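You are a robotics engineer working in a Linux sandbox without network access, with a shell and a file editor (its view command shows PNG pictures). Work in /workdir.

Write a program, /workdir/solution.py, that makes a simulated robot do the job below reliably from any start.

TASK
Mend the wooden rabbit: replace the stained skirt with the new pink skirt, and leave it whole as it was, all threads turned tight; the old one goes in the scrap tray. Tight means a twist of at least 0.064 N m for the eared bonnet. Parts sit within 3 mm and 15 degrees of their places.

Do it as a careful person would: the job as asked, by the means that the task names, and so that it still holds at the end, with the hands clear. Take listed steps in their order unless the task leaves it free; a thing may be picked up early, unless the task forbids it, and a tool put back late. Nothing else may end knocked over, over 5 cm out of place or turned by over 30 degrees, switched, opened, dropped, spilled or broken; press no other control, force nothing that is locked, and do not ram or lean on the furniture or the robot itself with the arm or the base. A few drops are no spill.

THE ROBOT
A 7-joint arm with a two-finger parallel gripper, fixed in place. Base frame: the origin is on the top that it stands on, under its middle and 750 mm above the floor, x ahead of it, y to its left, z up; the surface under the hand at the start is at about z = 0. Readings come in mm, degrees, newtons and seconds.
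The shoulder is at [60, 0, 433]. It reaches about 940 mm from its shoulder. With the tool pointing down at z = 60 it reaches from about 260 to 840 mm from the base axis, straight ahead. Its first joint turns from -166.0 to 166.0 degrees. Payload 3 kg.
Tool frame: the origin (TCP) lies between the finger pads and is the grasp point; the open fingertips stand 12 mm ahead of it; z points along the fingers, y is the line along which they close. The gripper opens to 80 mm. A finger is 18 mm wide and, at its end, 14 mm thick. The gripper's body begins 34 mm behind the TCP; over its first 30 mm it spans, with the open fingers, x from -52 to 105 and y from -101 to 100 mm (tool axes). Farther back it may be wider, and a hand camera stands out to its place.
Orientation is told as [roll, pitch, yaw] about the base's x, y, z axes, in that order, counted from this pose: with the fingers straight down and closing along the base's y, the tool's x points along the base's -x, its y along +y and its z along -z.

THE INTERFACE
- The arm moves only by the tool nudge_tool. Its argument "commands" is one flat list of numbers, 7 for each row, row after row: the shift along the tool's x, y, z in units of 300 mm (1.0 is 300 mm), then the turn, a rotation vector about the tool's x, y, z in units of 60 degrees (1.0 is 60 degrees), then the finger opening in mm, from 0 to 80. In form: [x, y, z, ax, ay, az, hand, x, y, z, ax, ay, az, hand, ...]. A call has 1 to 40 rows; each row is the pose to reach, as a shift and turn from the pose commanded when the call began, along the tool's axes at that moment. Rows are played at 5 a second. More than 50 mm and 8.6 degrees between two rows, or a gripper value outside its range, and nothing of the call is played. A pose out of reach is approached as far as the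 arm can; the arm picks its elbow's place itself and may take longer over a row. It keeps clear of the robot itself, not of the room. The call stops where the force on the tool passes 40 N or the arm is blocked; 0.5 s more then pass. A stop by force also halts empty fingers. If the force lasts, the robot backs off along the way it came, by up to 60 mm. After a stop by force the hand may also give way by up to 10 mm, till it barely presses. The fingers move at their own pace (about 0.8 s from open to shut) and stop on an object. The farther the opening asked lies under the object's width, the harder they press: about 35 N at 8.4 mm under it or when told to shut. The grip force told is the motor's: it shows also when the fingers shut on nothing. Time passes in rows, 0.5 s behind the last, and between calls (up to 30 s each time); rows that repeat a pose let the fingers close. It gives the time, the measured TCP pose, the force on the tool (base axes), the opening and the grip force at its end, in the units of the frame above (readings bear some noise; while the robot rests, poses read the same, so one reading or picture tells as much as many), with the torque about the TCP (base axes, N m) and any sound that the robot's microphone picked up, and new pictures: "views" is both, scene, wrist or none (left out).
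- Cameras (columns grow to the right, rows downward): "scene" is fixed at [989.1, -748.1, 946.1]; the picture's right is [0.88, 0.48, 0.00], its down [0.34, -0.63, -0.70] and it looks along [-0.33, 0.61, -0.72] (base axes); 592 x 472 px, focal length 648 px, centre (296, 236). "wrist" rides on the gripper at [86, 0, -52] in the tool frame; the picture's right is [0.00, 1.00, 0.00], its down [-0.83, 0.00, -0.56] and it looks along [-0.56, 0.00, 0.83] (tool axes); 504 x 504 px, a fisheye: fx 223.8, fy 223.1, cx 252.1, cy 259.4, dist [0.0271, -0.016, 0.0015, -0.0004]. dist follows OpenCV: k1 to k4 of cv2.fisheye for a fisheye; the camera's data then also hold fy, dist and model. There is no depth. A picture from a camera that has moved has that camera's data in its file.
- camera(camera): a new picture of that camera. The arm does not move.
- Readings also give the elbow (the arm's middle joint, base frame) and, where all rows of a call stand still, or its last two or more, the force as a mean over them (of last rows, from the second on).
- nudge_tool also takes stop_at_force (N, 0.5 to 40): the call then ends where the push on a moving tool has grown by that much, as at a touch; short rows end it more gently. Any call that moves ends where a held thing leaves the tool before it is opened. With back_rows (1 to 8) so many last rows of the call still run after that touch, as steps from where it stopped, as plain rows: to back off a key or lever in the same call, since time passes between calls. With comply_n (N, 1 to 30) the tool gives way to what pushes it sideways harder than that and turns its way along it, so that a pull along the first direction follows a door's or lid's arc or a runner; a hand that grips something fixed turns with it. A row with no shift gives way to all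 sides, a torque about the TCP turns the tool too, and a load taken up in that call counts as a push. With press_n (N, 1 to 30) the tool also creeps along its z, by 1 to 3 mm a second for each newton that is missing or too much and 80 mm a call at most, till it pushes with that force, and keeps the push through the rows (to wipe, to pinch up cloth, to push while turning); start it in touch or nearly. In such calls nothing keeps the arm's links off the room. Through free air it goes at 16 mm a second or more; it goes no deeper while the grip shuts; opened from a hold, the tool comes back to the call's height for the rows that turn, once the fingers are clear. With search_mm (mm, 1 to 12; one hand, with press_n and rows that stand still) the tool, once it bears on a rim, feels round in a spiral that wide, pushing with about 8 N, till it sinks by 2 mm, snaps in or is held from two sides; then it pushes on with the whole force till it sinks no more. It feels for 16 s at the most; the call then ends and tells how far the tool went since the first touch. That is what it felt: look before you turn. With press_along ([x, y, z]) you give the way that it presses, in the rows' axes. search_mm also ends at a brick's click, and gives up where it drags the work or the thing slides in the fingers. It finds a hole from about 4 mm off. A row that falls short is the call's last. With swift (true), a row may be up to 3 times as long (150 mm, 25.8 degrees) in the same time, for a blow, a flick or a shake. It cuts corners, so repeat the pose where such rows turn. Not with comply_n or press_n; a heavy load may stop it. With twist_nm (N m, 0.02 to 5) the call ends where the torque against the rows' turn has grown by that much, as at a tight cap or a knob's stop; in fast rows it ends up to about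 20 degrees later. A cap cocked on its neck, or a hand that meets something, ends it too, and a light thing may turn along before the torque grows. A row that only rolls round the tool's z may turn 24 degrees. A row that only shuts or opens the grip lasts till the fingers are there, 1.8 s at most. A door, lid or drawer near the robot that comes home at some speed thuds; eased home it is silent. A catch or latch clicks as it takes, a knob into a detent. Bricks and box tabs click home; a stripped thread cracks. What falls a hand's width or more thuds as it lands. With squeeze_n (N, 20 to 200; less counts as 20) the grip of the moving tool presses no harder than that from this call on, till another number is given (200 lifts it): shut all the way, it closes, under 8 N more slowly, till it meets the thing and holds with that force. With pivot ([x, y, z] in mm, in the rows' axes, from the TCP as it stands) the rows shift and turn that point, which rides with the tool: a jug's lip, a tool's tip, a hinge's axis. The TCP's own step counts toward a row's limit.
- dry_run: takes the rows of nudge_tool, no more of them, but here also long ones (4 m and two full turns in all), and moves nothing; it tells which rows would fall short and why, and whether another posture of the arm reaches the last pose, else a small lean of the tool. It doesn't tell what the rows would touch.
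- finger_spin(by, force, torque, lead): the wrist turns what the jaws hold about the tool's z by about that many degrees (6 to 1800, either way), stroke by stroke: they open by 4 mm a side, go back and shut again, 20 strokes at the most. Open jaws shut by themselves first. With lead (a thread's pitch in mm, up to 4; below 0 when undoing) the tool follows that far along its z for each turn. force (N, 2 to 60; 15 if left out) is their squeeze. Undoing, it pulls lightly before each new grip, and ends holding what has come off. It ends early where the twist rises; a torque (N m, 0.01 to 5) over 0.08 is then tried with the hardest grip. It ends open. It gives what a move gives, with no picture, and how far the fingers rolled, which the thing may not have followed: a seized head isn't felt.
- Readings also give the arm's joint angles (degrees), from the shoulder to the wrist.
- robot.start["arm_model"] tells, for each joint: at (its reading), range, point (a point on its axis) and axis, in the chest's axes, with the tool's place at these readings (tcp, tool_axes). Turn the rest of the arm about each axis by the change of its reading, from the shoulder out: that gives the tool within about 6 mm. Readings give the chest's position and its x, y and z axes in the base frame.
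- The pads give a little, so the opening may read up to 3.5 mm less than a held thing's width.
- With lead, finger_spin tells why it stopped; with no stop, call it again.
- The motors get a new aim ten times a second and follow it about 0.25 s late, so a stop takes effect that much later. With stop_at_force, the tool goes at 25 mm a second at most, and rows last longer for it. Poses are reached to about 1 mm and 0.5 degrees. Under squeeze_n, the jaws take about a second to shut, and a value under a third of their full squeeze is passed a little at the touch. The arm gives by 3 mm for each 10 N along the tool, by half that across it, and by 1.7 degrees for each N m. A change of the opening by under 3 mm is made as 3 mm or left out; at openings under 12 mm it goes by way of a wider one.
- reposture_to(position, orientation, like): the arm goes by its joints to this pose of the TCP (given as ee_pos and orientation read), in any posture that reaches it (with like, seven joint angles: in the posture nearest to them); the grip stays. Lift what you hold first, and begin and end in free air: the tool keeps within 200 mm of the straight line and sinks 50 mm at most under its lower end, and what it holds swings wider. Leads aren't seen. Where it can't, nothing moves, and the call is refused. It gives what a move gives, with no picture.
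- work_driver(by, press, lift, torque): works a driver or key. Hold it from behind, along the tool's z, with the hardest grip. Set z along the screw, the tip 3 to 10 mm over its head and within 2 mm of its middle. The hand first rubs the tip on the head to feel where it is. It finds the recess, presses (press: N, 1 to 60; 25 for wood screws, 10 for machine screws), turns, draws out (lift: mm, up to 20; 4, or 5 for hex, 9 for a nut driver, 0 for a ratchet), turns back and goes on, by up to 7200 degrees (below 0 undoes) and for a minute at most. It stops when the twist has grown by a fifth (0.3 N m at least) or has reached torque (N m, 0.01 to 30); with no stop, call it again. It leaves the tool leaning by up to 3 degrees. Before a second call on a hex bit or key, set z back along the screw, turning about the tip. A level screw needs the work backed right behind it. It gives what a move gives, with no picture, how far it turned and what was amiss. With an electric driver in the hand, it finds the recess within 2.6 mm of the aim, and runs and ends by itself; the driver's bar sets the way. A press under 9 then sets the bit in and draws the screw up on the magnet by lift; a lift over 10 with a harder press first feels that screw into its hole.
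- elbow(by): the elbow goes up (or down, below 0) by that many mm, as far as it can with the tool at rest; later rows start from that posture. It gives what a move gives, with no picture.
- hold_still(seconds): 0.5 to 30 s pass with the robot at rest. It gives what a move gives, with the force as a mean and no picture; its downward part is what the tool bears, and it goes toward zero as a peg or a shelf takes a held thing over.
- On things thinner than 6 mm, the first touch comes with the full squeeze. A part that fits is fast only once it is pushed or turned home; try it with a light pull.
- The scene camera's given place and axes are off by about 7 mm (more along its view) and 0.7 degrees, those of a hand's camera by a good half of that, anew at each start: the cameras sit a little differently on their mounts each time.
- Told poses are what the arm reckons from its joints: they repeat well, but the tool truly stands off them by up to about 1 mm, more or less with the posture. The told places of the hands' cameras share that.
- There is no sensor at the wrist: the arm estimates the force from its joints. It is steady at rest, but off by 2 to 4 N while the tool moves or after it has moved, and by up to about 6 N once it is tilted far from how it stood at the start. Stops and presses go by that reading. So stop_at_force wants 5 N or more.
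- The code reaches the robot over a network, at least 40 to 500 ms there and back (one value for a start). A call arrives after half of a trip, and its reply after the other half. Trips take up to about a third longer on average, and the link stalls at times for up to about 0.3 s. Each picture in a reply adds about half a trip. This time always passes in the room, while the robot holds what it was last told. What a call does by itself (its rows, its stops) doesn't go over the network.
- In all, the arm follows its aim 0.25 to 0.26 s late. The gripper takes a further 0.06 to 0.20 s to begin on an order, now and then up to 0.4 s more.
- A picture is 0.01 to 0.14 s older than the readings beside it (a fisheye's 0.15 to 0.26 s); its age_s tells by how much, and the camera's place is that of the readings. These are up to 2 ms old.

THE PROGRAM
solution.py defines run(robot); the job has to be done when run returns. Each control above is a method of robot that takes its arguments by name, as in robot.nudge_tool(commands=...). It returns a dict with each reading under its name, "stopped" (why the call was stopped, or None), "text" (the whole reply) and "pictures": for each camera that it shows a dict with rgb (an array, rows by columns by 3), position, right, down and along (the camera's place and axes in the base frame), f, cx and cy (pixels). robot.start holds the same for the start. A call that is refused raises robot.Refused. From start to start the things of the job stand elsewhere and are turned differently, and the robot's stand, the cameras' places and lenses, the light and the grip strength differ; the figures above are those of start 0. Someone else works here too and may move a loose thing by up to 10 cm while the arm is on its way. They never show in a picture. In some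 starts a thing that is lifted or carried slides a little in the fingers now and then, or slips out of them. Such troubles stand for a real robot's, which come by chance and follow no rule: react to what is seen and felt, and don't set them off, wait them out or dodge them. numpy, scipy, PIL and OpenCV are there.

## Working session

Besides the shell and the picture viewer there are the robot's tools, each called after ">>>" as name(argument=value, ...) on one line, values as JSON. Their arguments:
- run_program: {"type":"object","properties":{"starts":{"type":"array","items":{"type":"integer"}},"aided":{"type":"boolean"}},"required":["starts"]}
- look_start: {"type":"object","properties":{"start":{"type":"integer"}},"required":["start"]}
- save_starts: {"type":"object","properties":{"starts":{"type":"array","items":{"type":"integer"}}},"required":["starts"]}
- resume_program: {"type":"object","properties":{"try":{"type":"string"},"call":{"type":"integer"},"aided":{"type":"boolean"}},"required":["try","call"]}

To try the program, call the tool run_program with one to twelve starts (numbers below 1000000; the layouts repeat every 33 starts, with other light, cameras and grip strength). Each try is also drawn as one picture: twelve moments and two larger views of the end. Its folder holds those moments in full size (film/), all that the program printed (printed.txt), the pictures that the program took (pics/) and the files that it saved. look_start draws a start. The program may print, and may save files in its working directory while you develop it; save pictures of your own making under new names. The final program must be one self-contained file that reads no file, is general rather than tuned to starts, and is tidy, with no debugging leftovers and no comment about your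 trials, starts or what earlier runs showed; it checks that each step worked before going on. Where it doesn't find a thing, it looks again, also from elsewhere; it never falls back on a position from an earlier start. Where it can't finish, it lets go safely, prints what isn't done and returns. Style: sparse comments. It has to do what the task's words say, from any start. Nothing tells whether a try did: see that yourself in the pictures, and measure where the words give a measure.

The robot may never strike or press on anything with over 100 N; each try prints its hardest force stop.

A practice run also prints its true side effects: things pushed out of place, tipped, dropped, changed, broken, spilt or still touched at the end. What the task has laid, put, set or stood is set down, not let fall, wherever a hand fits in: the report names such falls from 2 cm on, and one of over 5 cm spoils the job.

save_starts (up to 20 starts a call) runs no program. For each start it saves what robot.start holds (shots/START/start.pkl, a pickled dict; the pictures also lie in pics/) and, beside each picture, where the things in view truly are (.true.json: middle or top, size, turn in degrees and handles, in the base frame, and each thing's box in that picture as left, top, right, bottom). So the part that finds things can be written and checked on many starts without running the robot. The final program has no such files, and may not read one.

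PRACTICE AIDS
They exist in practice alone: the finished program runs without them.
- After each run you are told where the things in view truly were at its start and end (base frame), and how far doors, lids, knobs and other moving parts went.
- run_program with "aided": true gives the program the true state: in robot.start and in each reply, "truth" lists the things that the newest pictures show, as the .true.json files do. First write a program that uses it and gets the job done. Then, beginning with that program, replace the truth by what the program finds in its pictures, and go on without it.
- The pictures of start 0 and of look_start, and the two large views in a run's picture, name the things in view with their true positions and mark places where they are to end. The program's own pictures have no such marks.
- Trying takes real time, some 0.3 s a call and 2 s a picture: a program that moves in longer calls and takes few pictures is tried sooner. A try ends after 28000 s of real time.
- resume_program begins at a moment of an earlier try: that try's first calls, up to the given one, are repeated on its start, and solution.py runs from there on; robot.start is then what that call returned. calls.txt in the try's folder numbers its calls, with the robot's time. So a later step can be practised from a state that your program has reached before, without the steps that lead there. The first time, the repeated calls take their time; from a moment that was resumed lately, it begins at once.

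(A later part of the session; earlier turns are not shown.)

```bash
cd /workdir && ls -la . src dev runs | head -150 && wc -l src/*.py
```

```text
.:
total 80
drwxr-xr-x  9 agent agent  4096 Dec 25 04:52 .
drwxr-xr-x 22 root  root   4096 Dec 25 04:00 ..
drwxr-xr-x  2 agent agent  4096 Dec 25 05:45 dev
drwxr-xr-x  2 agent agent  4096 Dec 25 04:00 pics
drwxr-xr-x 38 agent agent  4096 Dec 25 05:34 runs
drwxr-xr-x 35 agent agent  4096 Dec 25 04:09 shots
-rw-r--r--  1 agent agent 41216 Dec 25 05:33 solution.py
drwxr-xr-x  2 agent agent  4096 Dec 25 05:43 src
drwxr-xr-x  3 agent agent  4096 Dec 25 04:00 start0
drwxr-xr-x  2 agent agent  4096 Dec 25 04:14 view

dev:
total 10648
drwxr-xr-x 2 agent agent    4096 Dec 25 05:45 .
drwxr-xr-x 9 agent agent    4096 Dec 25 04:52 ..
-rw-r--r-- 1 agent agent    5111 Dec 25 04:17 base0.py
-rw-r--r-- 1 agent agent    2251 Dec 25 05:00 c1.py
-rw-r--r-- 1 agent agent     831 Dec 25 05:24 c10.py
-rw-r--r-- 1 agent agent    1010 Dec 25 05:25 c11.py
-rw-r--r-- 1 agent agent     452 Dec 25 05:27 c12.py
-rw-r--r-- 1 agent agent     602 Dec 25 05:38 c13.py
-rw-r--r-- 1 agent agent     964 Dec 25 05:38 c14.py
-rw-r--r-- 1 agent agent     543 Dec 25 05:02 c2.py
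-rw-r--r-- 1 agent agent     189 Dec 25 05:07 c3.py
-rw-r--r-- 1 agent agent    2884 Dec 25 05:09 c4.py
-rw-r--r-- 1 agent agent     430 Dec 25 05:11 c5.py
-rw-r--r-- 1 agent agent     216 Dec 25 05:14 c6.py
-rw-r--r-- 1 agent agent    1255 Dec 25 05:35 c7.py
-rw-r--r-- 1 agent agent     394 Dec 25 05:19 c8.py
-rw-r--r-- 1 agent agent    1072 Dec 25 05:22 c9.py
-rw-r--r-- 1 agent agent    2516 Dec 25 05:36 cal.pkl
-rw-r--r-- 1 agent agent    2446 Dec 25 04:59 collect.py
-rw-r--r-- 1 agent agent    2548 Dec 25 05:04 collect2.py
-rw-r--r-- 1 agent agent    1945 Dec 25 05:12 collect3.py
-rw-r--r-- 1 agent agent    2485 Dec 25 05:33 collect4.py
-rw-r--r-- 1 agent agent    1612 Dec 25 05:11 dv.py
-rw-r--r-- 1 agent agent    1148 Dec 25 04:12 e1.py
-rw-r--r-- 1 agent agent    1431 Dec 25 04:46 e10.py
-rw-r--r-- 1 agent agent     954 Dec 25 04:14 e2.py
-rw-r--r-- 1 agent agent     867 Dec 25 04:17 e3.py
-rw-r--r-- 1 agent agent    1209 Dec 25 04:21 e4.py
-rw-r--r-- 1 agent agent    1357 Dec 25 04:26 e5.py
-rw-r--r-- 1 agent agent    1973 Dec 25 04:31 e6.py
-rw-r--r-- 1 agent agent    1126 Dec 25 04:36 e7.py
-rw-r--r-- 1 agent agent     946 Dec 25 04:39 e8.py
-rw-r--r-- 1 agent agent    1200 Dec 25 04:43 e9.py
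-rw-r--r-- 1 agent agent     478 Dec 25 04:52 lib.py
-rw-r--r-- 1 agent agent     302 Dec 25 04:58 m1.py
-rw-r--r-- 1 agent agent     278 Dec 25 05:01 m2.py
-rw-r--r-- 1 agent agent    1976 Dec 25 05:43 p1.py
-rw-r--r-- 1 agent agent 1333633 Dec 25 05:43 room0.pkl
-rw-r--r-- 1 agent agent 1333633 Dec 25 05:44 room10.pkl
-rw-r--r-- 1 agent agent 1333633 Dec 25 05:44 room11.pkl
-rw-r--r-- 1 agent agent 1333633 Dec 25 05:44 room12.pkl
-rw-r--r-- 1 agent agent 1333633 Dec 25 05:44 room15.pkl
-rw-r--r-- 1 agent agent 1333633 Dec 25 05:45 room25.pkl
-rw-r--r-- 1 agent agent 1333633 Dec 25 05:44 room30.pkl
-rw-r--r-- 1 agent agent 1333633 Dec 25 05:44 room8.pkl
-rw-r--r-- 1 agent agent    7241 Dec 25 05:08 shape.py
-rw-r--r-- 1 agent agent   47453 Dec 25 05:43 sol.py
-rw-r--r-- 1 agent agent     713 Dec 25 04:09 summ.py
-rw-r--r-- 1 agent agent    2150 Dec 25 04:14 vz.py

runs:
total 152
drwxr-xr-x 38 agent agent 4096 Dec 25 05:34 .
drwxr-xr-x  9 agent agent 4096 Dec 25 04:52 ..
drwxr-xr-x  4 agent agent 4096 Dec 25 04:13 003_start0
drwxr-xr-x  4 agent agent 4096 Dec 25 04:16 004_start0
drwxr-xr-x  4 agent agent 4096 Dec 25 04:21 005_start0
drwxr-xr-x  4 agent agent 4096 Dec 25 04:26 006_start0
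drwxr-xr-x  4 agent agent 4096 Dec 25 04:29 007_start0
drwxr-xr-x  4 agent agent 4096 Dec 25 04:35 008_start0
drwxr-xr-x  4 agent agent 4096 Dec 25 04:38 009_start0
drwxr-xr-x  3 agent agent 4096 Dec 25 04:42 010_start0
drwxr-xr-x  4 agent agent 4096 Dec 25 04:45 011_start0
drwxr-xr-x  4 agent agent 4096 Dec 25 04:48 012_start0
drwxr-xr-x  4 agent agent 4096 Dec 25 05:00 013_start12
drwxr-xr-x  4 agent agent 4096 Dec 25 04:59 013_start30
drwxr-xr-x  4 agent agent 4096 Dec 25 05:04 014_start0
drwxr-xr-x  4 agent agent 4096 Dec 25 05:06 015_start0
drwxr-xr-x  4 agent agent 4096 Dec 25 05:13 016_start0
drwxr-xr-x  4 agent agent 4096 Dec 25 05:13 016_start30
drwxr-xr-x  4 agent agent 4096 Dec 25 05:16 017_start1
drwxr-xr-x  4 agent agent 4096 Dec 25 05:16 017_start10
drwxr-xr-x  4 agent agent 4096 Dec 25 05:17 017_start11
drwxr-xr-x  4 agent agent 4096 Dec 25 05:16 017_start12
drwxr-xr-x  4 agent agent 4096 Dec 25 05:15 017_start13
drwxr-xr-x  4 agent agent 4096 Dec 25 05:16 017_start15
drwxr-xr-x  4 agent agent 4096 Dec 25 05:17 017_start16
drwxr-xr-x  4 agent agent 4096 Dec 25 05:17 017_start18
drwxr-xr-x  4 agent agent 4096 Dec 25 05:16 017_start20
drwxr-xr-x  4 agent agent 4096 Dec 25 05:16 017_start25
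drwxr-xr-x  4 agent agent 4096 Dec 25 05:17 017_start7
drwxr-xr-x  4 agent agent 4096 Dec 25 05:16 017_start8
drwxr-xr-x  4 agent agent 4096 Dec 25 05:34 018_start0
drwxr-xr-x  4 agent agent 4096 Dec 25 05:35 018_start10
drwxr-xr-x  4 agent agent 4096 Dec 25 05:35 018_start11
drwxr-xr-x  4 agent agent 4096 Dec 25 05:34 018_start12
drwxr-xr-x  4 agent agent 4096 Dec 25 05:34 018_start15
drwxr-xr-x  4 agent agent 4096 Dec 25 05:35 018_start25
drwxr-xr-x  4 agent agent 4096 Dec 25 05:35 018_start30
drwxr-xr-x  4 agent agent 4096 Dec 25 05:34 018_start8

src:
total 76
drwxr-xr-x 2 agent agent  4096 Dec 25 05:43 .
drwxr-xr-x 9 agent agent  4096 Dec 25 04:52 ..
-rw-r--r-- 1 agent agent  1366 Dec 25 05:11 00_head.py
-rw-r--r-- 1 agent agent  5013 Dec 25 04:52 10_kin.py
-rw-r--r-- 1 agent agent  4756 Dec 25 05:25 12_shapes.py
-rw-r--r-- 1 agent agent  4331 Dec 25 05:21 15_view.py
-rw-r--r-- 1 agent agent 10521 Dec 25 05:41 17_fit.py
-rw-r--r-- 1 agent agent  3418 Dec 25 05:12 20_arm.py
-rw-r--r-- 1 agent agent  5679 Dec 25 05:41 30_room.py
-rw-r--r-- 1 agent agent  5431 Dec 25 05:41 40_plan.py
-rw-r--r-- 1 agent agent  3034 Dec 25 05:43 50_ways.py
-rw-r--r-- 1 agent agent  3904 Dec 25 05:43 60_bench.py
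   54 src/00_head.py
   97 src/10_kin.py
  101 src/12_shapes.py
   83 src/15_view.py
  181 src/17_fit.py
   77 src/20_arm.py
   95 src/30_room.py
  100 src/40_plan.py
   70 src/50_ways.py
   73 src/60_bench.py
  931 total
```

```bash
cd /workdir && cat src/00_head.py src/10_kin.py src/12_shapes.py
```

```text
"""Mend the wooden rabbit: take it apart, swap the stained skirt for the pink one, rebuild it."""
import copy
from dataclasses import dataclass, replace

import cv2
import numpy as np
from scipy import ndimage, optimize
from scipy.spatial.transform import Rotation

UP = np.array([0.0, 0.0, 1.0])
DOWN = np.diag([-1.0, 1.0, -1.0])
CAMERA = np.array([86.0, 0, -52])
CAMERA_AXES = np.array([[0, 1, 0], [-0.828, 0, -0.561], [-0.561, 0, 0.828]])


class Trouble(Exception):
    """A step that did not work out."""


def unit(v):
    return v / np.maximum(np.linalg.norm(v, axis=-1, keepdims=True), 1e-9)


def wrap(angle, period=360):
    return (angle + period / 2) % period - period / 2


def ray(heading):
    h = np.radians(heading)
    return np.stack([np.cos(h), np.sin(h), 0 * h], -1)


def bearing(v):
    return np.degrees(np.arctan2(v[1], v[0]))


def at(p, z):
    return np.array([p[0], p[1], z], float)


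def turn(rotvec):
    return Rotation.from_rotvec(rotvec, degrees=True).as_matrix()


def rotvec(R):
    return Rotation.from_matrix(R).as_rotvec(degrees=True)


def aim(heading, dip):
    """Tool axes for fingers that point along a heading, dip degrees below level, camera on top."""
    u, d = ray(heading), np.radians(dip)
    z = u * np.cos(d) - UP * np.sin(d)
    x = u * np.sin(d) + UP * np.cos(d)
    return np.stack([x, np.cross(z, x), z], -1)


# ---------------------------------------------------------------- the arm's shape and reach

# Spheres (joints before it, x, y, z, radius) with the arm straight up, from the shoulder.
LINK_SPHERES = np.array([
    (0, -30, 0, -270, 95), (0, 0, 0, -170, 70), (1, 0, -30, -80, 65), (1, 0, -65, 0, 65),
    (2, 0, 65, 0, 65), (2, 0, 25, 90, 65), (2, 0, 0, 170, 62), (3, 20, 15, 240, 62),
    (3, 82, 55, 316, 58), (4, 82, -55, 316, 58), (4, 20, -15, 390, 60), (5, 0, 0, 470, 60),
    (5, 0, 40, 530, 50), (5, 0, 75, 590, 38), (5, 0, 80, 640, 42), (5, 0, 80, 700, 52),
    (6, 0, 0, 700, 54), (6, -45, 0, 700, 52), (6, -88, 0, 660, 50), (6, -88, 0, 715, 50),
    (7, -88, 0, 775, 47)], float)
PALM_SPHERES = np.array(
    [(0, y, z, 24) for y in np.linspace(-82, 82, 7) for z in (-54, -82)]
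    + [(-41, 0, -57, 17), (-41, 0, -76, 17), (93, 0, -63, 21), (60, 0, -82, 12),
       (-14, -66, -116, 24), (14, -66, -116, 24)], float)


def hand_spheres(opening):
    half = opening / 2
    fingers = [(0, s * (half + y), z, r) for s in (-1, 1) for y, z, r in ((7, 3, 11), (9, -11, 12), (15, -25, 13))]
    return np.vstack([PALM_SPHERES, fingers])


class Kinematics:
    """Works on many postures at once; angles in degrees."""

    def __init__(self, start):
        model = start["arm_model"]
        axes, origin = np.array(start["chest axes"]).T, np.array(start["chest position"])
        self.limits = np.array(model["range"])
        self.points = np.array(model["point"]) @ axes.T + origin
        self.axes = unit(np.array(model["axis"]) @ axes.T)
        self.tcp, self.tool = axes @ model["tcp"] + origin, axes @ np.array(model["tool_axes"]).T
        tcp, tool, points, axes = self.forward(-np.array([model["at"]]))
        self.tcp, self.tool, self.points, self.axes = tcp[0], tool[0], points[0], axes[0]
        self.shoulder = self.points[1]

    def frames(self, q):
        R, t = [np.tile(np.eye(3), (len(q), 1, 1))], [np.zeros((len(q), 3))]
        for axis, point, angle in zip(self.axes, self.points, np.radians(q).T):
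            K = np.cross(np.eye(3), axis)
            Q = np.eye(3) + np.sin(angle)[:, None, None] * K + (1 - np.cos(angle))[:, None, None] * (K @ K)
            R.append(R[-1] @ Q)
            t.append(t[-1] + (R[-2] - R[-1]) @ point)
        return np.stack(R, 1), np.stack(t, 1)

    def forward(self, q):
        R, t = self.frames(q)
        points = np.einsum("njab,jb->nja", R[:, :7], self.points) + t[:, :7]
        axes = np.einsum("njab,jb->nja", R[:, :7], self.axes)
        return R[:, 7] @ self.tcp + t[:, 7], R[:, 7] @ self.tool, points, axes

    def margin(self, q):
        return np.minimum(q - self.limits[:, 0], self.limits[:, 1] - q).min(-1)

    def inverse(self, p, R, q, steps=12, settle=0):
        """Postures near q that reach the poses; the first `settle` steps also leave the joint limits."""
        q = np.array(q, float)
        low, high = self.limits.T
        for i in range(settle + steps + 1):
            tcp, tool, points, axes = self.forward(q)
            miss = np.hstack([(p - tcp) / 300, np.radians(rotvec(R @ tool.transpose(0, 2, 1)))])
            if i == settle + steps:
                return q, np.linalg.norm(miss, axis=1) < 0.004
            J = np.concatenate([np.cross(axes, tcp[:, None] - points) / 300, axes], 2)
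            Jt = J.transpose(0, 2, 1)
            away = np.zeros_like(q)
            if i < settle:
                away = 0.6 * (np.exp((low - q) / 18) - np.exp((q - high) / 18))
                away[:, 2] -= q[:, 2] / 900
            rest = miss[..., None] - Jt @ away[..., None]
            step = (J @ np.linalg.solve(Jt @ J + 5e-4 * np.eye(6), rest))[..., 0] + away
            step *= np.minimum(1, 0.4 / np.maximum(np.abs(step).max(1, keepdims=True), 1e-9))
            q = np.clip(q + np.degrees(step), low, high)

    def seeds(self, p):
        """A few first guesses for each place: elbow above, and swung to either side."""
        shapes = np.array([(0, 30, 0, 120, 0, 45, 0), (-25, 50, 15, 110, 90, 70, 25), (25, 50, -15, 110, -90, 70, -25),
                           (-60, 50, 50, 150, 60, 100, -60), (60, 50, -50, 150, -60, 100, -30),
                           (0, 30, 0, 120, 0, 45, -150)], float)
        q = np.tile(shapes, (len(p), 1, 1))
        q[..., 0] += bearing((p - self.shoulder).T)[:, None]
        return np.clip(q, *self.limits.T)

    def spheres(self, q, opening):
        R, t = self.frames(q)
        link = LINK_SPHERES[:, 0].astype(int)
        hand = hand_spheres(opening)
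        links = np.einsum("nsab,sb->nsa", R[:, link], LINK_SPHERES[:, 1:4] + self.shoulder) + t[:, link]
        hands = (hand[:, :3] @ self.tool.T + self.tcp) @ R[:, 7].transpose(0, 2, 1) + t[:, 7, None]
        return np.concatenate([links, hands], 1), np.r_[LINK_SPHERES[:, 4], hand[:, 3]]

    @staticmethod
    def self_gap(centres, radii):
        gaps = np.linalg.norm(centres[:, :7, None] - centres[:, None, 13:], axis=-1)
        return (gaps - radii[:7, None] - radii[13:]).min((1, 2))


# ---------------------------------------------------------------- the things of the job

TABLE, GREEN, GREY, WHITE, PINK, BLUE, YELLOW, STAINED, BEIGE, SLATE, PURPLE, DARK, STEEL = range(13)
# Logarithms of red to green, of blue to green, and of the brightness to the table's.
TONES = {TABLE: (0.26, -0.37, 0), GREEN: (-0.39, -0.44, -0.45), GREY: (0.05, -0.04, 0), WHITE: (0.02, -0.05, 0.4),
         PINK: (0.39, 0.1, 0), BLUE: (-0.42, 0.3, -0.1), YELLOW: (0.1, -0.44, 0), STAINED: (0.19, -0.06, -0.2),
         BEIGE: (0.07, -0.16, 0), SLATE: (-0.04, 0.02, -0.35)}


def drum(colour, low, high, foot, top=None):
    flare = 0 if top is None else top - foot
    return colour, low * UP, np.diag([1.0, 1, high - low]), (foot ** 2, 2 * foot * flare, flare ** 2), (0, 1)


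def blob(colour, centre, radii, spin=(0, 0, 0), span=(-1, 1)):
    return colour, np.array(centre, float), turn(spin) * radii, (1, 0, -1), span


def pair(colour, centre, radii, spin=(0, 0, 0)):
    return [blob(colour, np.multiply(centre, (1, s, 1)), radii, np.multiply(spin, (s, 1, s))) for s in (1, -1)]


def slat(centre, radii, spin):
    return SLATE, np.array(centre, float), turn(spin) * radii, (1, 0, 0), (-1, 1)


def bore(height):
    return drum(DARK, -0.05, height + 0.05, 3.4)


def skirt(cloth, band):
    return [drum(cloth, 0, 14, 28), drum(cloth, 14, 38.3, 28, 20.1), drum(band, 38.3, 50, 17.4), bore(50)]


# Solids in each thing's own axes: x to its front, z up from the middle of its foot.
SHAPES = {
    "stand": [drum(GREEN, 0, 9.2, 52), drum(GREY, 9, 22, 18.6), *pair(GREY, (25.5, 11.8, 16.8), (18.2, 8.4, 5)),
              drum(STEEL, 22, 169.3, 3), drum(STEEL, 169.3, 171, 3, 2.2)],
    "stained skirt": skirt(STAINED, BEIGE),
    "pink skirt": skirt(PINK, WHITE),
    "bodice": [drum(BLUE, 0, 26.8, 16, 17.8), drum(BLUE, 26.8, 38, 17.8, 12.6), bore(38),
               *pair(BLUE, (0, 19.6, 28.2), (6.6, 5.9, 7)),
               *pair(GREY, (6, 21.2, 20.2), (4.8, 4.3, 13.5), (0, -31, 0)),
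               *pair(GREY, (16.8, 14.9, 11.6), (10.4, 5.3, 3.5), (0, 0, -36))],
    "collar": [drum(WHITE, 0, 10, 21.2), bore(10)],
    "head": [blob(GREY, (0, 0, 20.7), (22.7, 22.7, 22.7), span=(-0.912, 0.85)), bore(40),
             blob(WHITE, (17.9, 0, 15.6), (12.5, 11.8, 9.2)), blob(PINK, (29.3, 0, 15), (2.3, 3, 2.5)),
             *pair(DARK, (18.4, 9.4, 27.7), (2.6, 2.6, 2.6))],
    "bonnet": [drum(YELLOW, 0, 3.1, 27), drum(PURPLE, 3.1, 7.9, 15.6), drum(YELLOW, 7.9, 17.4, 14.8),
               drum(YELLOW, 17.4, 21.5, 14.8, 11.9), *pair(GREY, (0, 9.4, 42), (3.6, 6.9, 24.7), (-9, 0, 0)),
               *pair(PINK, (2.1, 9.7, 43.7), (2, 4.3, 18), (-9, 0, 0))],
    "tray": [slat((0, 0, 2), (2, 50, 59), (0, 90, 0)),
             *(slat((0, y, 11), (12, 2.5, 59), (0, 90, 0)) for y in (-48.5, 48.5)),
             *(slat((x, 0, 11), (2.5, 12, 49), (90, 0, 0)) for x in (-58.5, 58.5))],
}
SIZES = {"stand": (52, 171), "stained skirt": (28, 50), "pink skirt": (28, 50), "bodice": (29, 38),
         "collar": (22, 10), "head": (31, 40), "bonnet": (27, 66), "tray": (78, 22)}
MOUNT_PLAY = np.array([4, 4, 4, 0.5, 0.5, 0.5])


class Thing:
    def __init__(self, name, p, facing=0):
        self.name, self.shape = name, SHAPES[name]
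        self.radius, self.height = SIZES[name]
        self.colour = self.shape[0][0]
        self.reach = np.hypot(self.radius, self.height / 2) + 1
        self.p, self.R = np.array(p, float), turn(facing * UP)

    @property
    def middle(self):
        return self.p + self.R[:, 2] * self.height / 2

    @property
    def facing(self):
        return bearing(self.R[:, 0])

    def cage(self):
        ring = ray(np.arange(0, 360, 30)) * self.radius
        return np.vstack([ring, ring + self.height * UP]) @ self.R.T + self.p

    def footprint(self, points):
        """How far beside the thing the points lie."""
        x, y, _ = np.moveaxis((points - self.p) @ self.R, -1, 0)
        return np.maximum(np.abs(x) - 60, np.abs(y) - 50) if self.name == "tray" else np.hypot(x, y) - self.radius

    def distance(self, points):
        x, y, z = np.moveaxis((points - self.p) @ self.R, -1, 0)
        if self.name == "tray":
            return np.hypot(np.abs(np.maximum(np.abs(x) - 58.5, np.abs(y) - 48.5)), np.maximum(z - 20.5, 0)) - 1.5
        bulk = [(52, 10), (42, 22), (3, 171)] if self.name == "stand" else [(self.radius, self.height)]
        return np.min([np.hypot(np.maximum(np.hypot(x, y) - radius, 0), np.maximum(np.maximum(z - height, -z), 0))
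                       for radius, height in bulk], 0)

    def shift(self, by, spin=np.eye(3), pivot=0):
        self.p, self.R = spin @ (self.p - pivot) + pivot + by, spin @ self.R
        return self

    def copy(self):
        return copy.copy(self)
```

```bash
cd /workdir && cat src/15_view.py src/17_fit.py
```

```text
# ---------------------------------------------------------------- pictures

def colour_cast(picture):
    """The tint of the bright, nearly grey pixels."""
    pixels = cv2.resize(picture["rgb"], None, fx=0.25, fy=0.25, interpolation=cv2.INTER_AREA).reshape(-1, 3)
    pixels = pixels[(pixels.max(1) < 245) & (pixels.min(1) > 20)].astype(float)
    tints, tint = np.log(pixels / pixels[:, 1:2]), np.zeros(3)
    for width in (0.2, 0.15, 0.1, 0.07, 0.05):
        weights = np.exp(-((tints - tint) ** 2).sum(1) / width ** 2 / 2) * pixels[:, 1] ** 3
        tint = weights @ tints / weights.sum()
    return np.exp(tint)


class View:
    """A picture with its camera. A mount corrects the camera's place and turn, in its own axes."""

    def __init__(self, picture, cast, mount=np.zeros(6), opening=80):
        self.picture, self.opening, self.dist = picture, opening, picture.get("dist")
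        self.centre = np.array([picture["cx"], picture["cy"]])
        self.focal = np.array([picture["f"], picture.get("fy", picture["f"])])
        self.rgb = (picture["rgb"] / cast).astype(np.float32)
        red, green, blue = np.moveaxis(cv2.GaussianBlur(self.rgb, (0, 0), 0.7) + 8, -1, 0)
        self.tone = np.log(np.dstack([red / green, blue / green, (red + green + blue) / 3]))
        wood = np.linalg.norm(self.tone[..., :2] - TONES[TABLE][:2], axis=-1) < 0.08
        light = np.median(self.tone[wood, 2]) if wood.sum() > 2000 else np.log(115)
        self.tone[..., 2] -= light
        self.contrast = self.rgb @ np.float32([[0.8, 0.5, 0.25], [-0.8, 0.5, 0.25], [0, -1, 0.25]]) * float(115 / np.exp(light))
        self.likenesses = {}
        self.remount(mount)

    def remount(self, mount):
        axes = Rotation.from_matrix([self.picture[key] for key in ("right", "down", "along")]).as_matrix()
        self.origin, self.axes = self.picture["position"] + mount[:3] @ axes, turn(mount[3:]) @ axes
        self.open = np.ones(self.rgb.shape[:2], np.float32)
        if self.dist is not None:
            pixels = np.dstack(np.indices(self.open.shape)[::-1])
            x, y, z = np.moveaxis(self.rays(pixels) @ axes.T @ CAMERA_AXES, -1, 0)
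            lens = CAMERA + mount[:3] @ CAMERA_AXES
            depth = (8 - lens[0]) / np.minimum(x, -1e-3)
            ahead, aside = lens[2] + z * depth, np.abs(lens[1] + y * depth) - self.opening / 2
            finger = (ahead < 16) & (aside > -7) & (aside < 20 - np.minimum(ahead, 0))
            self.open *= ~finger & (ahead > -27) & (np.linalg.norm(pixels - self.centre, axis=-1) < 243)

    def stretch(self, angle):
        return np.polyval([*self.dist[::-1], 1], angle ** 2)

    def project(self, points, mount=None):
        d = (points - self.origin) @ self.axes.T
        if mount is not None:
            d = (d - mount[:3]) @ turn(mount[3:]).T
        if self.dist is None:
            return d[..., :2] / np.maximum(d[..., 2:], 1e-3) * self.focal + self.centre
        side = np.hypot(d[..., :1], d[..., 1:2]) + 1e-9
        angle = np.minimum(np.arctan2(side, d[..., 2:]), 1.5)
        return d[..., :2] * (angle * self.stretch(angle) / side) * self.focal + self.centre

    def rays(self, pixels):
        xy = (pixels - self.centre) / self.focal
        if self.dist is None:
            return unit(np.concatenate([xy, np.ones_like(xy[..., :1])], -1)) @ self.axes
        bent = angle = np.linalg.norm(xy, axis=-1, keepdims=True)
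        for _ in range(3):
            angle = bent / self.stretch(angle)
        return np.concatenate([unit(xy) * np.sin(angle), np.cos(angle)], -1) @ self.axes

    def likeness(self, colour):
        if colour not in self.likenesses:
            spread = 0.045 + 0.13 * np.abs(TONES[colour][:2]), 0.8 if colour in (TABLE, SLATE) else 0.35
            off = (self.tone - np.float32(TONES[colour])) / np.hstack(spread).astype(np.float32)
            self.likenesses[colour] = np.exp(-(off ** 2).sum(-1) / 2)
        return self.likenesses[colour]

    def sample(self, image, points):
        """The image's values at the points, and whether the points are in sight."""
        pixels = self.project(points)
        seen = lookup(self.open, pixels)
        return lookup(image, pixels), seen > 0.99


def lookup(image, pixels, method=cv2.INTER_LINEAR):
    return cv2.remap(image, pixels.astype(np.float32), None, method)


# ---------------------------------------------------------------- matching shapes to pictures

def hit(solid, origin, rays):
    """How far each ray goes to a solid x² + y² <= a + bz + cz², low <= z <= high."""
    _, centre, axes, (a, b, c), (low, high) = solid
    inverse = np.linalg.inv(axes)
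    (ox, oy, oz), (dx, dy, dz) = inverse @ (origin - centre), inverse @ rays.T
    A, B = dx * dx + dy * dy - c * dz * dz, ox * dx + oy * dy - (c * oz + b / 2) * dz
    C = ox * ox + oy * oy - a - b * oz - c * oz * oz
    with np.errstate(invalid="ignore", divide="ignore"):
        side, cap = (-B - np.sqrt(B * B - A * C)) / A, (np.where(dz < 0, high, low) - oz) / dz
        z = oz + side * dz
        depth = np.where((A * cap + 2 * B) * cap + C <= 0, cap, np.where((z >= low) & (z <= high), side, np.inf))
    return np.where(depth > 0, depth, np.inf)


class Sketch:
    """How the things should look in a view; `others` only hide them."""

    def __init__(self, view, things, others=(), size=170):
        corners = view.project(np.vstack([thing.cage() for thing in things]))
        low, high = np.maximum(corners.min(0) - 5, 0), np.minimum(corners.max(0) + 5, view.rgb.shape[1::-1])
        high = np.maximum(high, low + 5)
        self.step = np.sqrt(np.prod(high - low)) / size
        self.pixels = np.stack(np.meshgrid(*(np.arange(a, b, self.step) for a, b in zip(low, high))), -1)
        self.view, self.rays, self.middle = view, view.rays(self.pixels), things[0].middle
        self.depth = np.full(self.rays.shape[:2], np.inf)
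        self.colour, self.owner, self.solid = np.full((3, *self.depth.shape), -1)
        for i, thing in enumerate([*things, *others]):
            sight = thing.middle - view.origin
            near = self.rays @ sight > np.sqrt(max(sight @ sight - thing.reach ** 2, 0))
            if near.any():
                origin, rays = (view.origin - thing.p) @ thing.R, self.rays[near] @ thing.R
                depths = np.array([hit(solid, origin, rays) for solid in thing.shape])
                front = depths.min(0) < self.depth[near]
                near[near] = front
                self.depth[near], self.owner[near] = depths.min(0)[front], i
                self.solid[near] = depths.argmin(0)[front]
                self.colour[near] = np.array([solid[0] for solid in thing.shape])[depths.argmin(0)[front]]
        self.open = lookup(view.open, self.pixels) > 0.99
        self.mine = (self.owner >= 0) & (self.owner < len(things))

    def patches(self):
        """Sample points for each colour of the things, and for the table round them."""
        reach = np.linalg.norm(self.middle - self.view.origin) / self.view.focal[0] * self.step
        rim = (self.owner < 0) & (ndimage.distance_transform_edt(~self.mine) * reach < 9)
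        depth = np.where(rim, self.view.origin[2] / np.maximum(-self.rays[..., 2], 0.1), self.depth)
        for colour in TONES:
            patch = rim if colour == TABLE else self.mine & (self.colour == colour)
            if patch.sum() > 4:
                points = self.view.origin + self.rays[patch] * depth[patch][:, None]
                yield colour, np.sqrt(len(points)), points[::len(points) // 70 + 1]

    def outline(self):
        """Points where a colour ends: their places, outward normals in the picture, and owners."""
        found, cross = [], cv2.getStructuringElement(cv2.MORPH_CROSS, (3, 3))
        for colour in np.unique(self.colour[self.mine]):
            patch = (self.colour == colour) & self.mine
            beside = cv2.erode(np.where(self.colour == colour, 1e6, np.minimum(self.depth, 1e5)), cross)
            edge = patch & (beside < 1e6) & (beside > self.depth - 1.5) & self.open
            slope = np.gradient(cv2.GaussianBlur(patch.astype(np.float32), (0, 0), 1.5))
            normal = -unit(np.stack(slope[::-1], -1)[edge])
            pixels = self.pixels[edge] + normal * np.abs(normal).max(1, keepdims=True) * self.step / 2
            places = self.view.origin + self.view.rays(pixels) * self.depth[edge][:, None]
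            found.append((places, normal, self.owner[edge]))
        return [np.concatenate(column) for column in zip(*found)] or [np.zeros((0, 3)), np.zeros((0, 2)), np.zeros(0, int)]


def nearest_edges(view, pixels, normals, window):
    """For each pixel, how far along its normal the picture has an edge, and how clear that is."""
    steps = np.arange(-window - 1, window + 1.01, 0.5)
    lines = pixels[:, None] + steps[:, None] * normals[:, None]
    profile = sum(lookup(view.contrast, lines + s * normals[:, None, ::-1] * (1, -1), cv2.INTER_CUBIC) for s in (-1, 0, 1)) / 3
    slope = np.linalg.norm(profile[:, 2:] - profile[:, :-2], axis=-1)
    before, middle, after = slope[:, :-2], slope[:, 1:-1], slope[:, 2:]
    peaks = middle * (middle >= before) * (middle > after)
    best = np.arange(len(pixels)), (peaks * np.exp(-(steps[2:-2] / window) ** 2)).argmax(1)
    fine = (after[best] - before[best]) / np.maximum(4 * (2 * middle[best] - before[best] - after[best]), 1e-6)
    return steps[2:-2][best[1]] + np.clip(fine, -0.25, 0.25), np.clip(peaks[best] / 12 - 0.2, 0, 1)


def fit(views, groups, play, others=(), mount=None, windows=(5, 3, 2), frame=np.eye(3)):
    """Moves each group of things, as one body, until its outline lies on the edges in the views.

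    `play` is how freely a group may shift and turn along the frame's axes. A given camera mount is corrected too.
    Tells for each group which share of its outline was found."""
    things = [thing for group in groups for thing in group]
    member = np.repeat(np.arange(len(groups)), [len(group) for group in groups])
    spread = np.r_[np.tile(play, len(groups)), MOUNT_PLAY * (mount is not None)].reshape(-1, 6)
    free, total = spread > 0, np.zeros_like(spread)
    for window in windows:
        pivots = np.array([group[0].middle for group in groups])
        marks = []
        for view in views:
            for i, group in enumerate(groups):
                places, normals, _ = Sketch(view, group, [*others, *(t for t, k in zip(things, member) if k != i)]).outline()
                if len(places):
                    pixels = view.project(places)
                    offsets, weights = nearest_edges(view, pixels, normals, window)
                    marks.append((view, i, places - pivots[i], normals, (pixels * normals).sum(1) + offsets, weights))
        if not marks:
            return np.zeros(len(groups))

        def misses(x):
            change = np.zeros_like(spread)
            change[free] = x * spread[free]
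            change[:-1] = (change[:-1].reshape(-1, 3) @ frame.T).reshape(-1, 6)
            return change, [
                (view.project(arms @ turn(change[i, 3:]).T + pivots[i] + change[i, :3], change[-1]) * normals).sum(1) - goal
                for view, i, arms, normals, goal, _ in marks]

        weights = np.concatenate([mark[-1] for mark in marks])
        x = np.zeros(free.sum())
        errors = np.concatenate(misses(x)[1])
        J = np.stack([np.concatenate(misses(0.01 * e)[1]) - errors for e in np.eye(len(x))], 1) / 0.01
        for scale in np.array([1, 0.5, 0.25, 0.2, 0.2]) * window:
            Jw = J.T * weights / (1 + ((errors + J @ x) / scale) ** 2) ** 2 / 4
            x = -np.linalg.solve(Jw @ J + np.eye(len(x)), Jw @ errors + total[free])
        total[free] += x
        change, errors = misses(x)
        for thing, i in zip(things, member):
            thing.shift(change[i, :3], turn(change[i, 3:]), pivots[i])
        if mount is not None:
            mount += change[-1]
            for view in views:
                view.remount(mount)
    hits = [[(np.abs(e) < 1) & (mark[-1] > 0.2) for e, mark in zip(errors, marks) if mark[1] == i] for i in range(len(groups))]
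    return np.array([np.concatenate(h).mean() if h else 0 for h in hits])


def resemblance(views, group, others=(), shifts=np.zeros((1, 3)), rim=True):
    """How well the colours in the views agree with the group, for each shift of it; 0 to 1."""
    score, seen, full = np.zeros(len(shifts)), np.zeros(len(shifts)), 1e-6
    for view in views:
        patches = [patch for patch in Sketch(view, group, others, size=55).patches() if rim or patch[0] != TABLE]
        for colour, weight, points in patches:
            values, visible = view.sample(view.likeness(colour), points + shifts[:, None])
            weight = weight / sum(patch[1] for patch in patches)
            score += weight * (values * visible).mean(1)
            seen += weight * visible.mean(1)
            full += weight
    return score / np.maximum(seen, 0.5 * min(full, 1) + 1e-6)


def square(half, step):
    side = np.arange(-half, half + step / 2, step)
    return np.stack(np.meshgrid(side, side, [0.0], indexing="ij"), -1)[:, :, 0]


def sightings(views, thing, centre, reach, count):
    """The places where the table shows most of the thing's main colour."""
    grid = square(reach, 5) + at(centre, min(thing.height / 3, 15) if thing.name != "stand" else 5)
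    values, seen = np.moveaxis([view.sample(view.likeness(thing.colour), grid) for view in views], 1, 0)
    share = (values * seen).sum(0) / np.maximum(seen.sum(0), 0.6 * len(views))
    share = ndimage.gaussian_filter(share, thing.radius / 12) - 0.5 * ndimage.gaussian_filter(share, thing.radius / 4)
    peaks = (share == ndimage.maximum_filter(share, 9)) & (share > 0.02)
    return [at(p, thing.p[2]) for p in grid[peaks][np.argsort(-share[peaks])[:count]]]


def search(views, group, centre, reach, others=(), count=6):
    """Moves an upright group to where it is most like the views; tells how like."""
    lead = group[0]

    def trial(p, spin, half, step):
        moved = [thing.copy().shift(at(p - lead.p, 0), turn(spin * UP), lead.p) for thing in group]
        shifts = square(half, step).reshape(-1, 3)
        scores = resemblance(views, moved, others, shifts)
        return scores.max(), tuple(moved[0].p + shifts[scores.argmax()]), spin

    spins = {"tray": range(0, 180, 15), "collar": [0]}.get(lead.name, [0] if "skirt" in lead.name else range(0, 360, 20))
    rough = range(0, 180, 45) if lead.name == "tray" else [0]
    trials = [trial(p, spin, 24, 4) for p in sightings(views, lead, centre, reach, count) for spin in rough]
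    if not trials:
        return 0
    score, p, spin = max(trial(np.array(max(trials)[1]), spin, 12, 2) for spin in spins)
    by, pivot = at(p - lead.p, 0), lead.p
    for thing in group:
        thing.shift(by, turn(spin * UP), pivot)
    return score
```

```bash
cd /workdir && cat src/20_arm.py src/30_room.py
```

```text
# ---------------------------------------------------------------- moving the arm

class Slip(Trouble):
    """The held part has left the fingers."""


class Arm:
    """Keeps the commanded pose (p, R) apart from the measured one (tcp, tool)."""

    def __init__(self, robot):
        self.robot, self.kin = robot, Kinematics(robot.start)
        self.opening, self.mount = 80, np.zeros(6)
        self.cast = colour_cast(robot.start["pictures"]["wrist"])
        self.read(robot.start)
        self.sync()

    def read(self, reply):
        self.reply, self.width = reply, reply["width"]
        self.q, self.tcp = np.array(reply["joint angles"]), np.array(reply["ee_pos"], float)
        self.tool = Rotation.from_euler("xyz", reply["orientation"], degrees=True).as_matrix() @ DOWN
        self.force = np.array(reply.get("mean force", reply["force"]))

    def sync(self):
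        self.p, self.R = self.tcp, self.tool

    def rows(self, poses):
        rows = [[*self.R.T @ (p - self.p) / 300, *rotvec(self.R.T @ R) / 60, self.opening] for p, R in poses]
        return np.ravel(rows).tolist()

    def follow(self, poses, **options):
        """Plays the poses; tells whether a touch ended them."""
        for i in range(0, len(poses), 40):
            chunk = poses[i:i + 40]
            self.read(self.robot.nudge_tool(commands=self.rows(chunk), **options))
            stopped = self.reply["stopped"]
            if not stopped and "out of reach" not in self.reply["text"]:
                self.p, self.R = chunk[-1]
                continue
            self.sync()
            if stopped and "left the tool" in stopped:
                raise Slip("the part slipped out of the fingers")
            if stopped and "stop_at_force" in options:
                return True
            raise Trouble(stopped or "a pose was out of reach")
        return False

    def line(self, p, R, step, angle, pivot=np.zeros(3)):
        """Poses up to (p, R) along which the pivot, given in the tool's axes, moves straight."""
        begin, spin = self.p + self.R @ pivot, rotvec(R @ self.R.T)
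        shift = p + R @ pivot - begin
        count = int(np.ceil(max(np.linalg.norm(shift) / step, np.linalg.norm(spin) / angle, 1)))
        turns = [turn(spin * i / count) @ self.R for i in range(1, count + 1)]
        return [(begin + shift * i / count - Q @ pivot, Q) for i, Q in enumerate(turns, 1)]

    def move(self, p, R=None, step=30, **options):
        return self.follow(self.line(p, self.R if R is None else R, step, 7), **options)

    def feel(self, p, step=5, force=6):
        return self.move(p, step=step, stop_at_force=force)

    def fingers(self, opening, squeeze=200):
        self.opening = opening
        self.follow([(self.p, self.R)], squeeze_n=squeeze)

    def reposture(self, q):
        p, R = (value[0] for value in self.kin.forward(q[None])[:2])
        orientation = Rotation.from_matrix(R @ DOWN).as_euler("xyz", degrees=True)
        self.read(self.robot.reposture_to(position=p.tolist(), orientation=orientation.tolist(), like=q.tolist()))
        self.sync()
        if self.reply["stopped"]:
            raise (Slip if "left the tool" in self.reply["stopped"] else Trouble)(self.reply["stopped"])

    def look(self):
        self.read(self.robot.hold_still(seconds=0.5))
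        return View(self.robot.camera(camera="wrist")["pictures"]["wrist"], self.cast, self.mount, self.width)


# ---------------------------------------------------------------- what stands about

CELL, CLUTTER = 5, 285
# The robot's own stand: a slab (middle, half sizes) on a round foot, and a mast (place, radius).
SLAB, FOOT, MAST = (np.array([-30, 45, 85]), np.array([171, 176, 16])), 125, (np.array([-170, 172]), 45)


def plain_ground(view):
    """Masks of the bare table, and of the table and the floor: large even areas, wooden or dark."""
    light = view.tone[..., 2]
    grain = cv2.GaussianBlur((light - cv2.GaussianBlur(light, (0, 0), 2)) ** 2, (0, 0), 1.2)
    wood = np.linalg.norm(cv2.blur(view.tone[..., :2], (3, 3)) - TONES[TABLE][:2], axis=-1) < 0.14
    masks = []
    for kind, least in ((wood, 300), (~wood & (light < -0.3), 4000)):
        areas, _ = ndimage.label(ndimage.binary_opening(kind & (grain < 0.03 ** 2) & (view.open > 0), iterations=2))
        large = (areas > 0) & (np.bincount(areas.ravel())[areas] > least)
        masks.append(ndimage.binary_dilation(large, iterations=2))
    return np.float32(masks[0]), np.float32(masks[0] | masks[1])


def stereo_heights(views, grid):
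    """For each pixel of each view, the height at which the other views agree with it; huge if at none."""
    size, window = (2 * len(grid),) * 2, (9, 9)
    pixels = np.dstack(np.indices(views[0].open.shape)[::-1])[1::3, 1::3]
    slopes = [rays[..., :2] / np.maximum(-rays[..., 2:], 0.05) for rays in (view.rays(pixels) for view in views)]
    levels, scores = np.arange(0, CLUTTER, 5), []
    for z in levels:
        maps = [cv2.resize(view.project(grid + z * UP), size) for view in views]
        seen = [cv2.blur(lookup(view.open, m), window) > 0.99 for view, m in zip(views, maps)]
        detail = [lookup(view.tone[..., 2], m) for view, m in zip(views, maps)]
        detail = [d - cv2.blur(d, window) for d in detail]
        detail = [d * s / np.sqrt(cv2.blur(d * d, window) + 0.02 ** 2) for d, s in zip(detail, seen)]
        scores.append([])
        for view, mine, slope in zip(views, detail, slopes):
            agree = np.sort([cv2.blur(mine * other, window) for other in detail if other is not mine], 0)[-2:].mean(0)
            places = view.origin[:2] + slope * (view.origin[2] - z) - grid[0, 0, :2]
            scores[-1].append(lookup(agree, places[..., ::-1] * 2 / CELL + 0.5))
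    scores = ndimage.uniform_filter(np.array(scores), (1, 1, 3, 3))
    heights = np.where(scores.max(0) > 0.5, levels[scores.argmax(0)], 1000).astype(np.float32)
    heights = ndimage.grey_opening(ndimage.median_filter(heights, (1, 3, 3)), (1, 5, 5))
    return [cv2.resize(h, views[0].open.shape, interpolation=cv2.INTER_NEAREST) for h in heights]


class Room:
    """A height map round the rabbit. What has not been seen counts as tall clutter."""

    def __init__(self, centre, lens):
        self.grid, self.lens = square(500, CELL) + at(centre, 0), lens
        self.bare = np.zeros(self.grid.shape[:2], bool)
        self.set_heights(np.full(self.bare.shape, CLUTTER))

    def chart(self, views, things):
        """Lowers the map wherever the views see through to something farther; the things are left out."""
        levels = np.arange(10, CLUTTER, 10)
        under = np.min([thing.footprint(self.grid) for thing in things], 0) < 14
        slab = (np.abs(self.grid - SLAB[0]) < SLAB[1] + 15)[..., :2].all(-1)
        votes, sights = np.zeros((2, len(levels), *under.shape))
        wood = under.copy()
        for view, surface in zip(views, stereo_heights(views, self.grid)):
            table, ground = plain_ground(view)
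            wood |= view.sample(table, self.grid)[0] > 0.5
            for i, z in enumerate(levels):
                pixels = view.project(self.grid + z * UP)
                seen = lookup(view.open, pixels) > 0.99
                sights[i] += seen
                votes[i] += seen * (2 * lookup(ground, pixels) + (lookup(surface, pixels, cv2.INTER_NEAREST) < z))
        heights, standing = np.zeros(under.shape), np.ones_like(under)
        for z, solid, sure in zip(levels, (votes < 1.9) & ~under & ~slab, sights >= 3):
            standing = ndimage.binary_opening(solid & ndimage.binary_dilation(standing), np.ones((2, 2)))
            standing = ndimage.binary_dilation(standing, iterations=4, mask=solid & sure)
            heights[standing] = z + 5
        self.bare = wood & (heights == 0) & ~slab
        self.set_heights(heights)

    def set_heights(self, heights):
        heights[[0, -1]] = heights[:, [0, -1]] = CLUTTER
        self.heights, self.levels = heights, np.arange(15, CLUTTER + 1, 10)
        self.spaces = np.dstack([cv2.distanceTransform(np.uint8(heights <= level - 5), cv2.DIST_L2, 5) * CELL
                                 for level in self.levels])

    def cells(self, points):
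        index = np.rint((points[..., :2] - self.grid[0, 0, :2]) / CELL).astype(int)
        return tuple(np.moveaxis(np.clip(index, 0, len(self.grid) - 1), -1, 0))

    def gaps(self, centres, radii, things):
        """How far each sphere stays from everything but the table itself."""
        over = np.maximum(centres[..., 2:].astype(np.float32) - self.levels.astype(np.float32), 0)
        gaps = [np.sqrt((self.spaces[self.cells(centres)] ** 2 + over ** 2).min(-1)),
                np.linalg.norm(np.maximum(np.abs(centres - SLAB[0]) - SLAB[1], 0), axis=-1),
                np.hypot(np.linalg.norm(centres[..., :2], axis=-1) - FOOT, np.maximum(centres[..., 2] - SLAB[0][2], 0)),
                np.linalg.norm(centres[..., :2] - MAST[0], axis=-1) - MAST[1],
                np.linalg.norm(centres - self.lens, axis=-1) - 70]
        return np.min(gaps + [thing.distance(centres) for thing in things], 0) - radii
```

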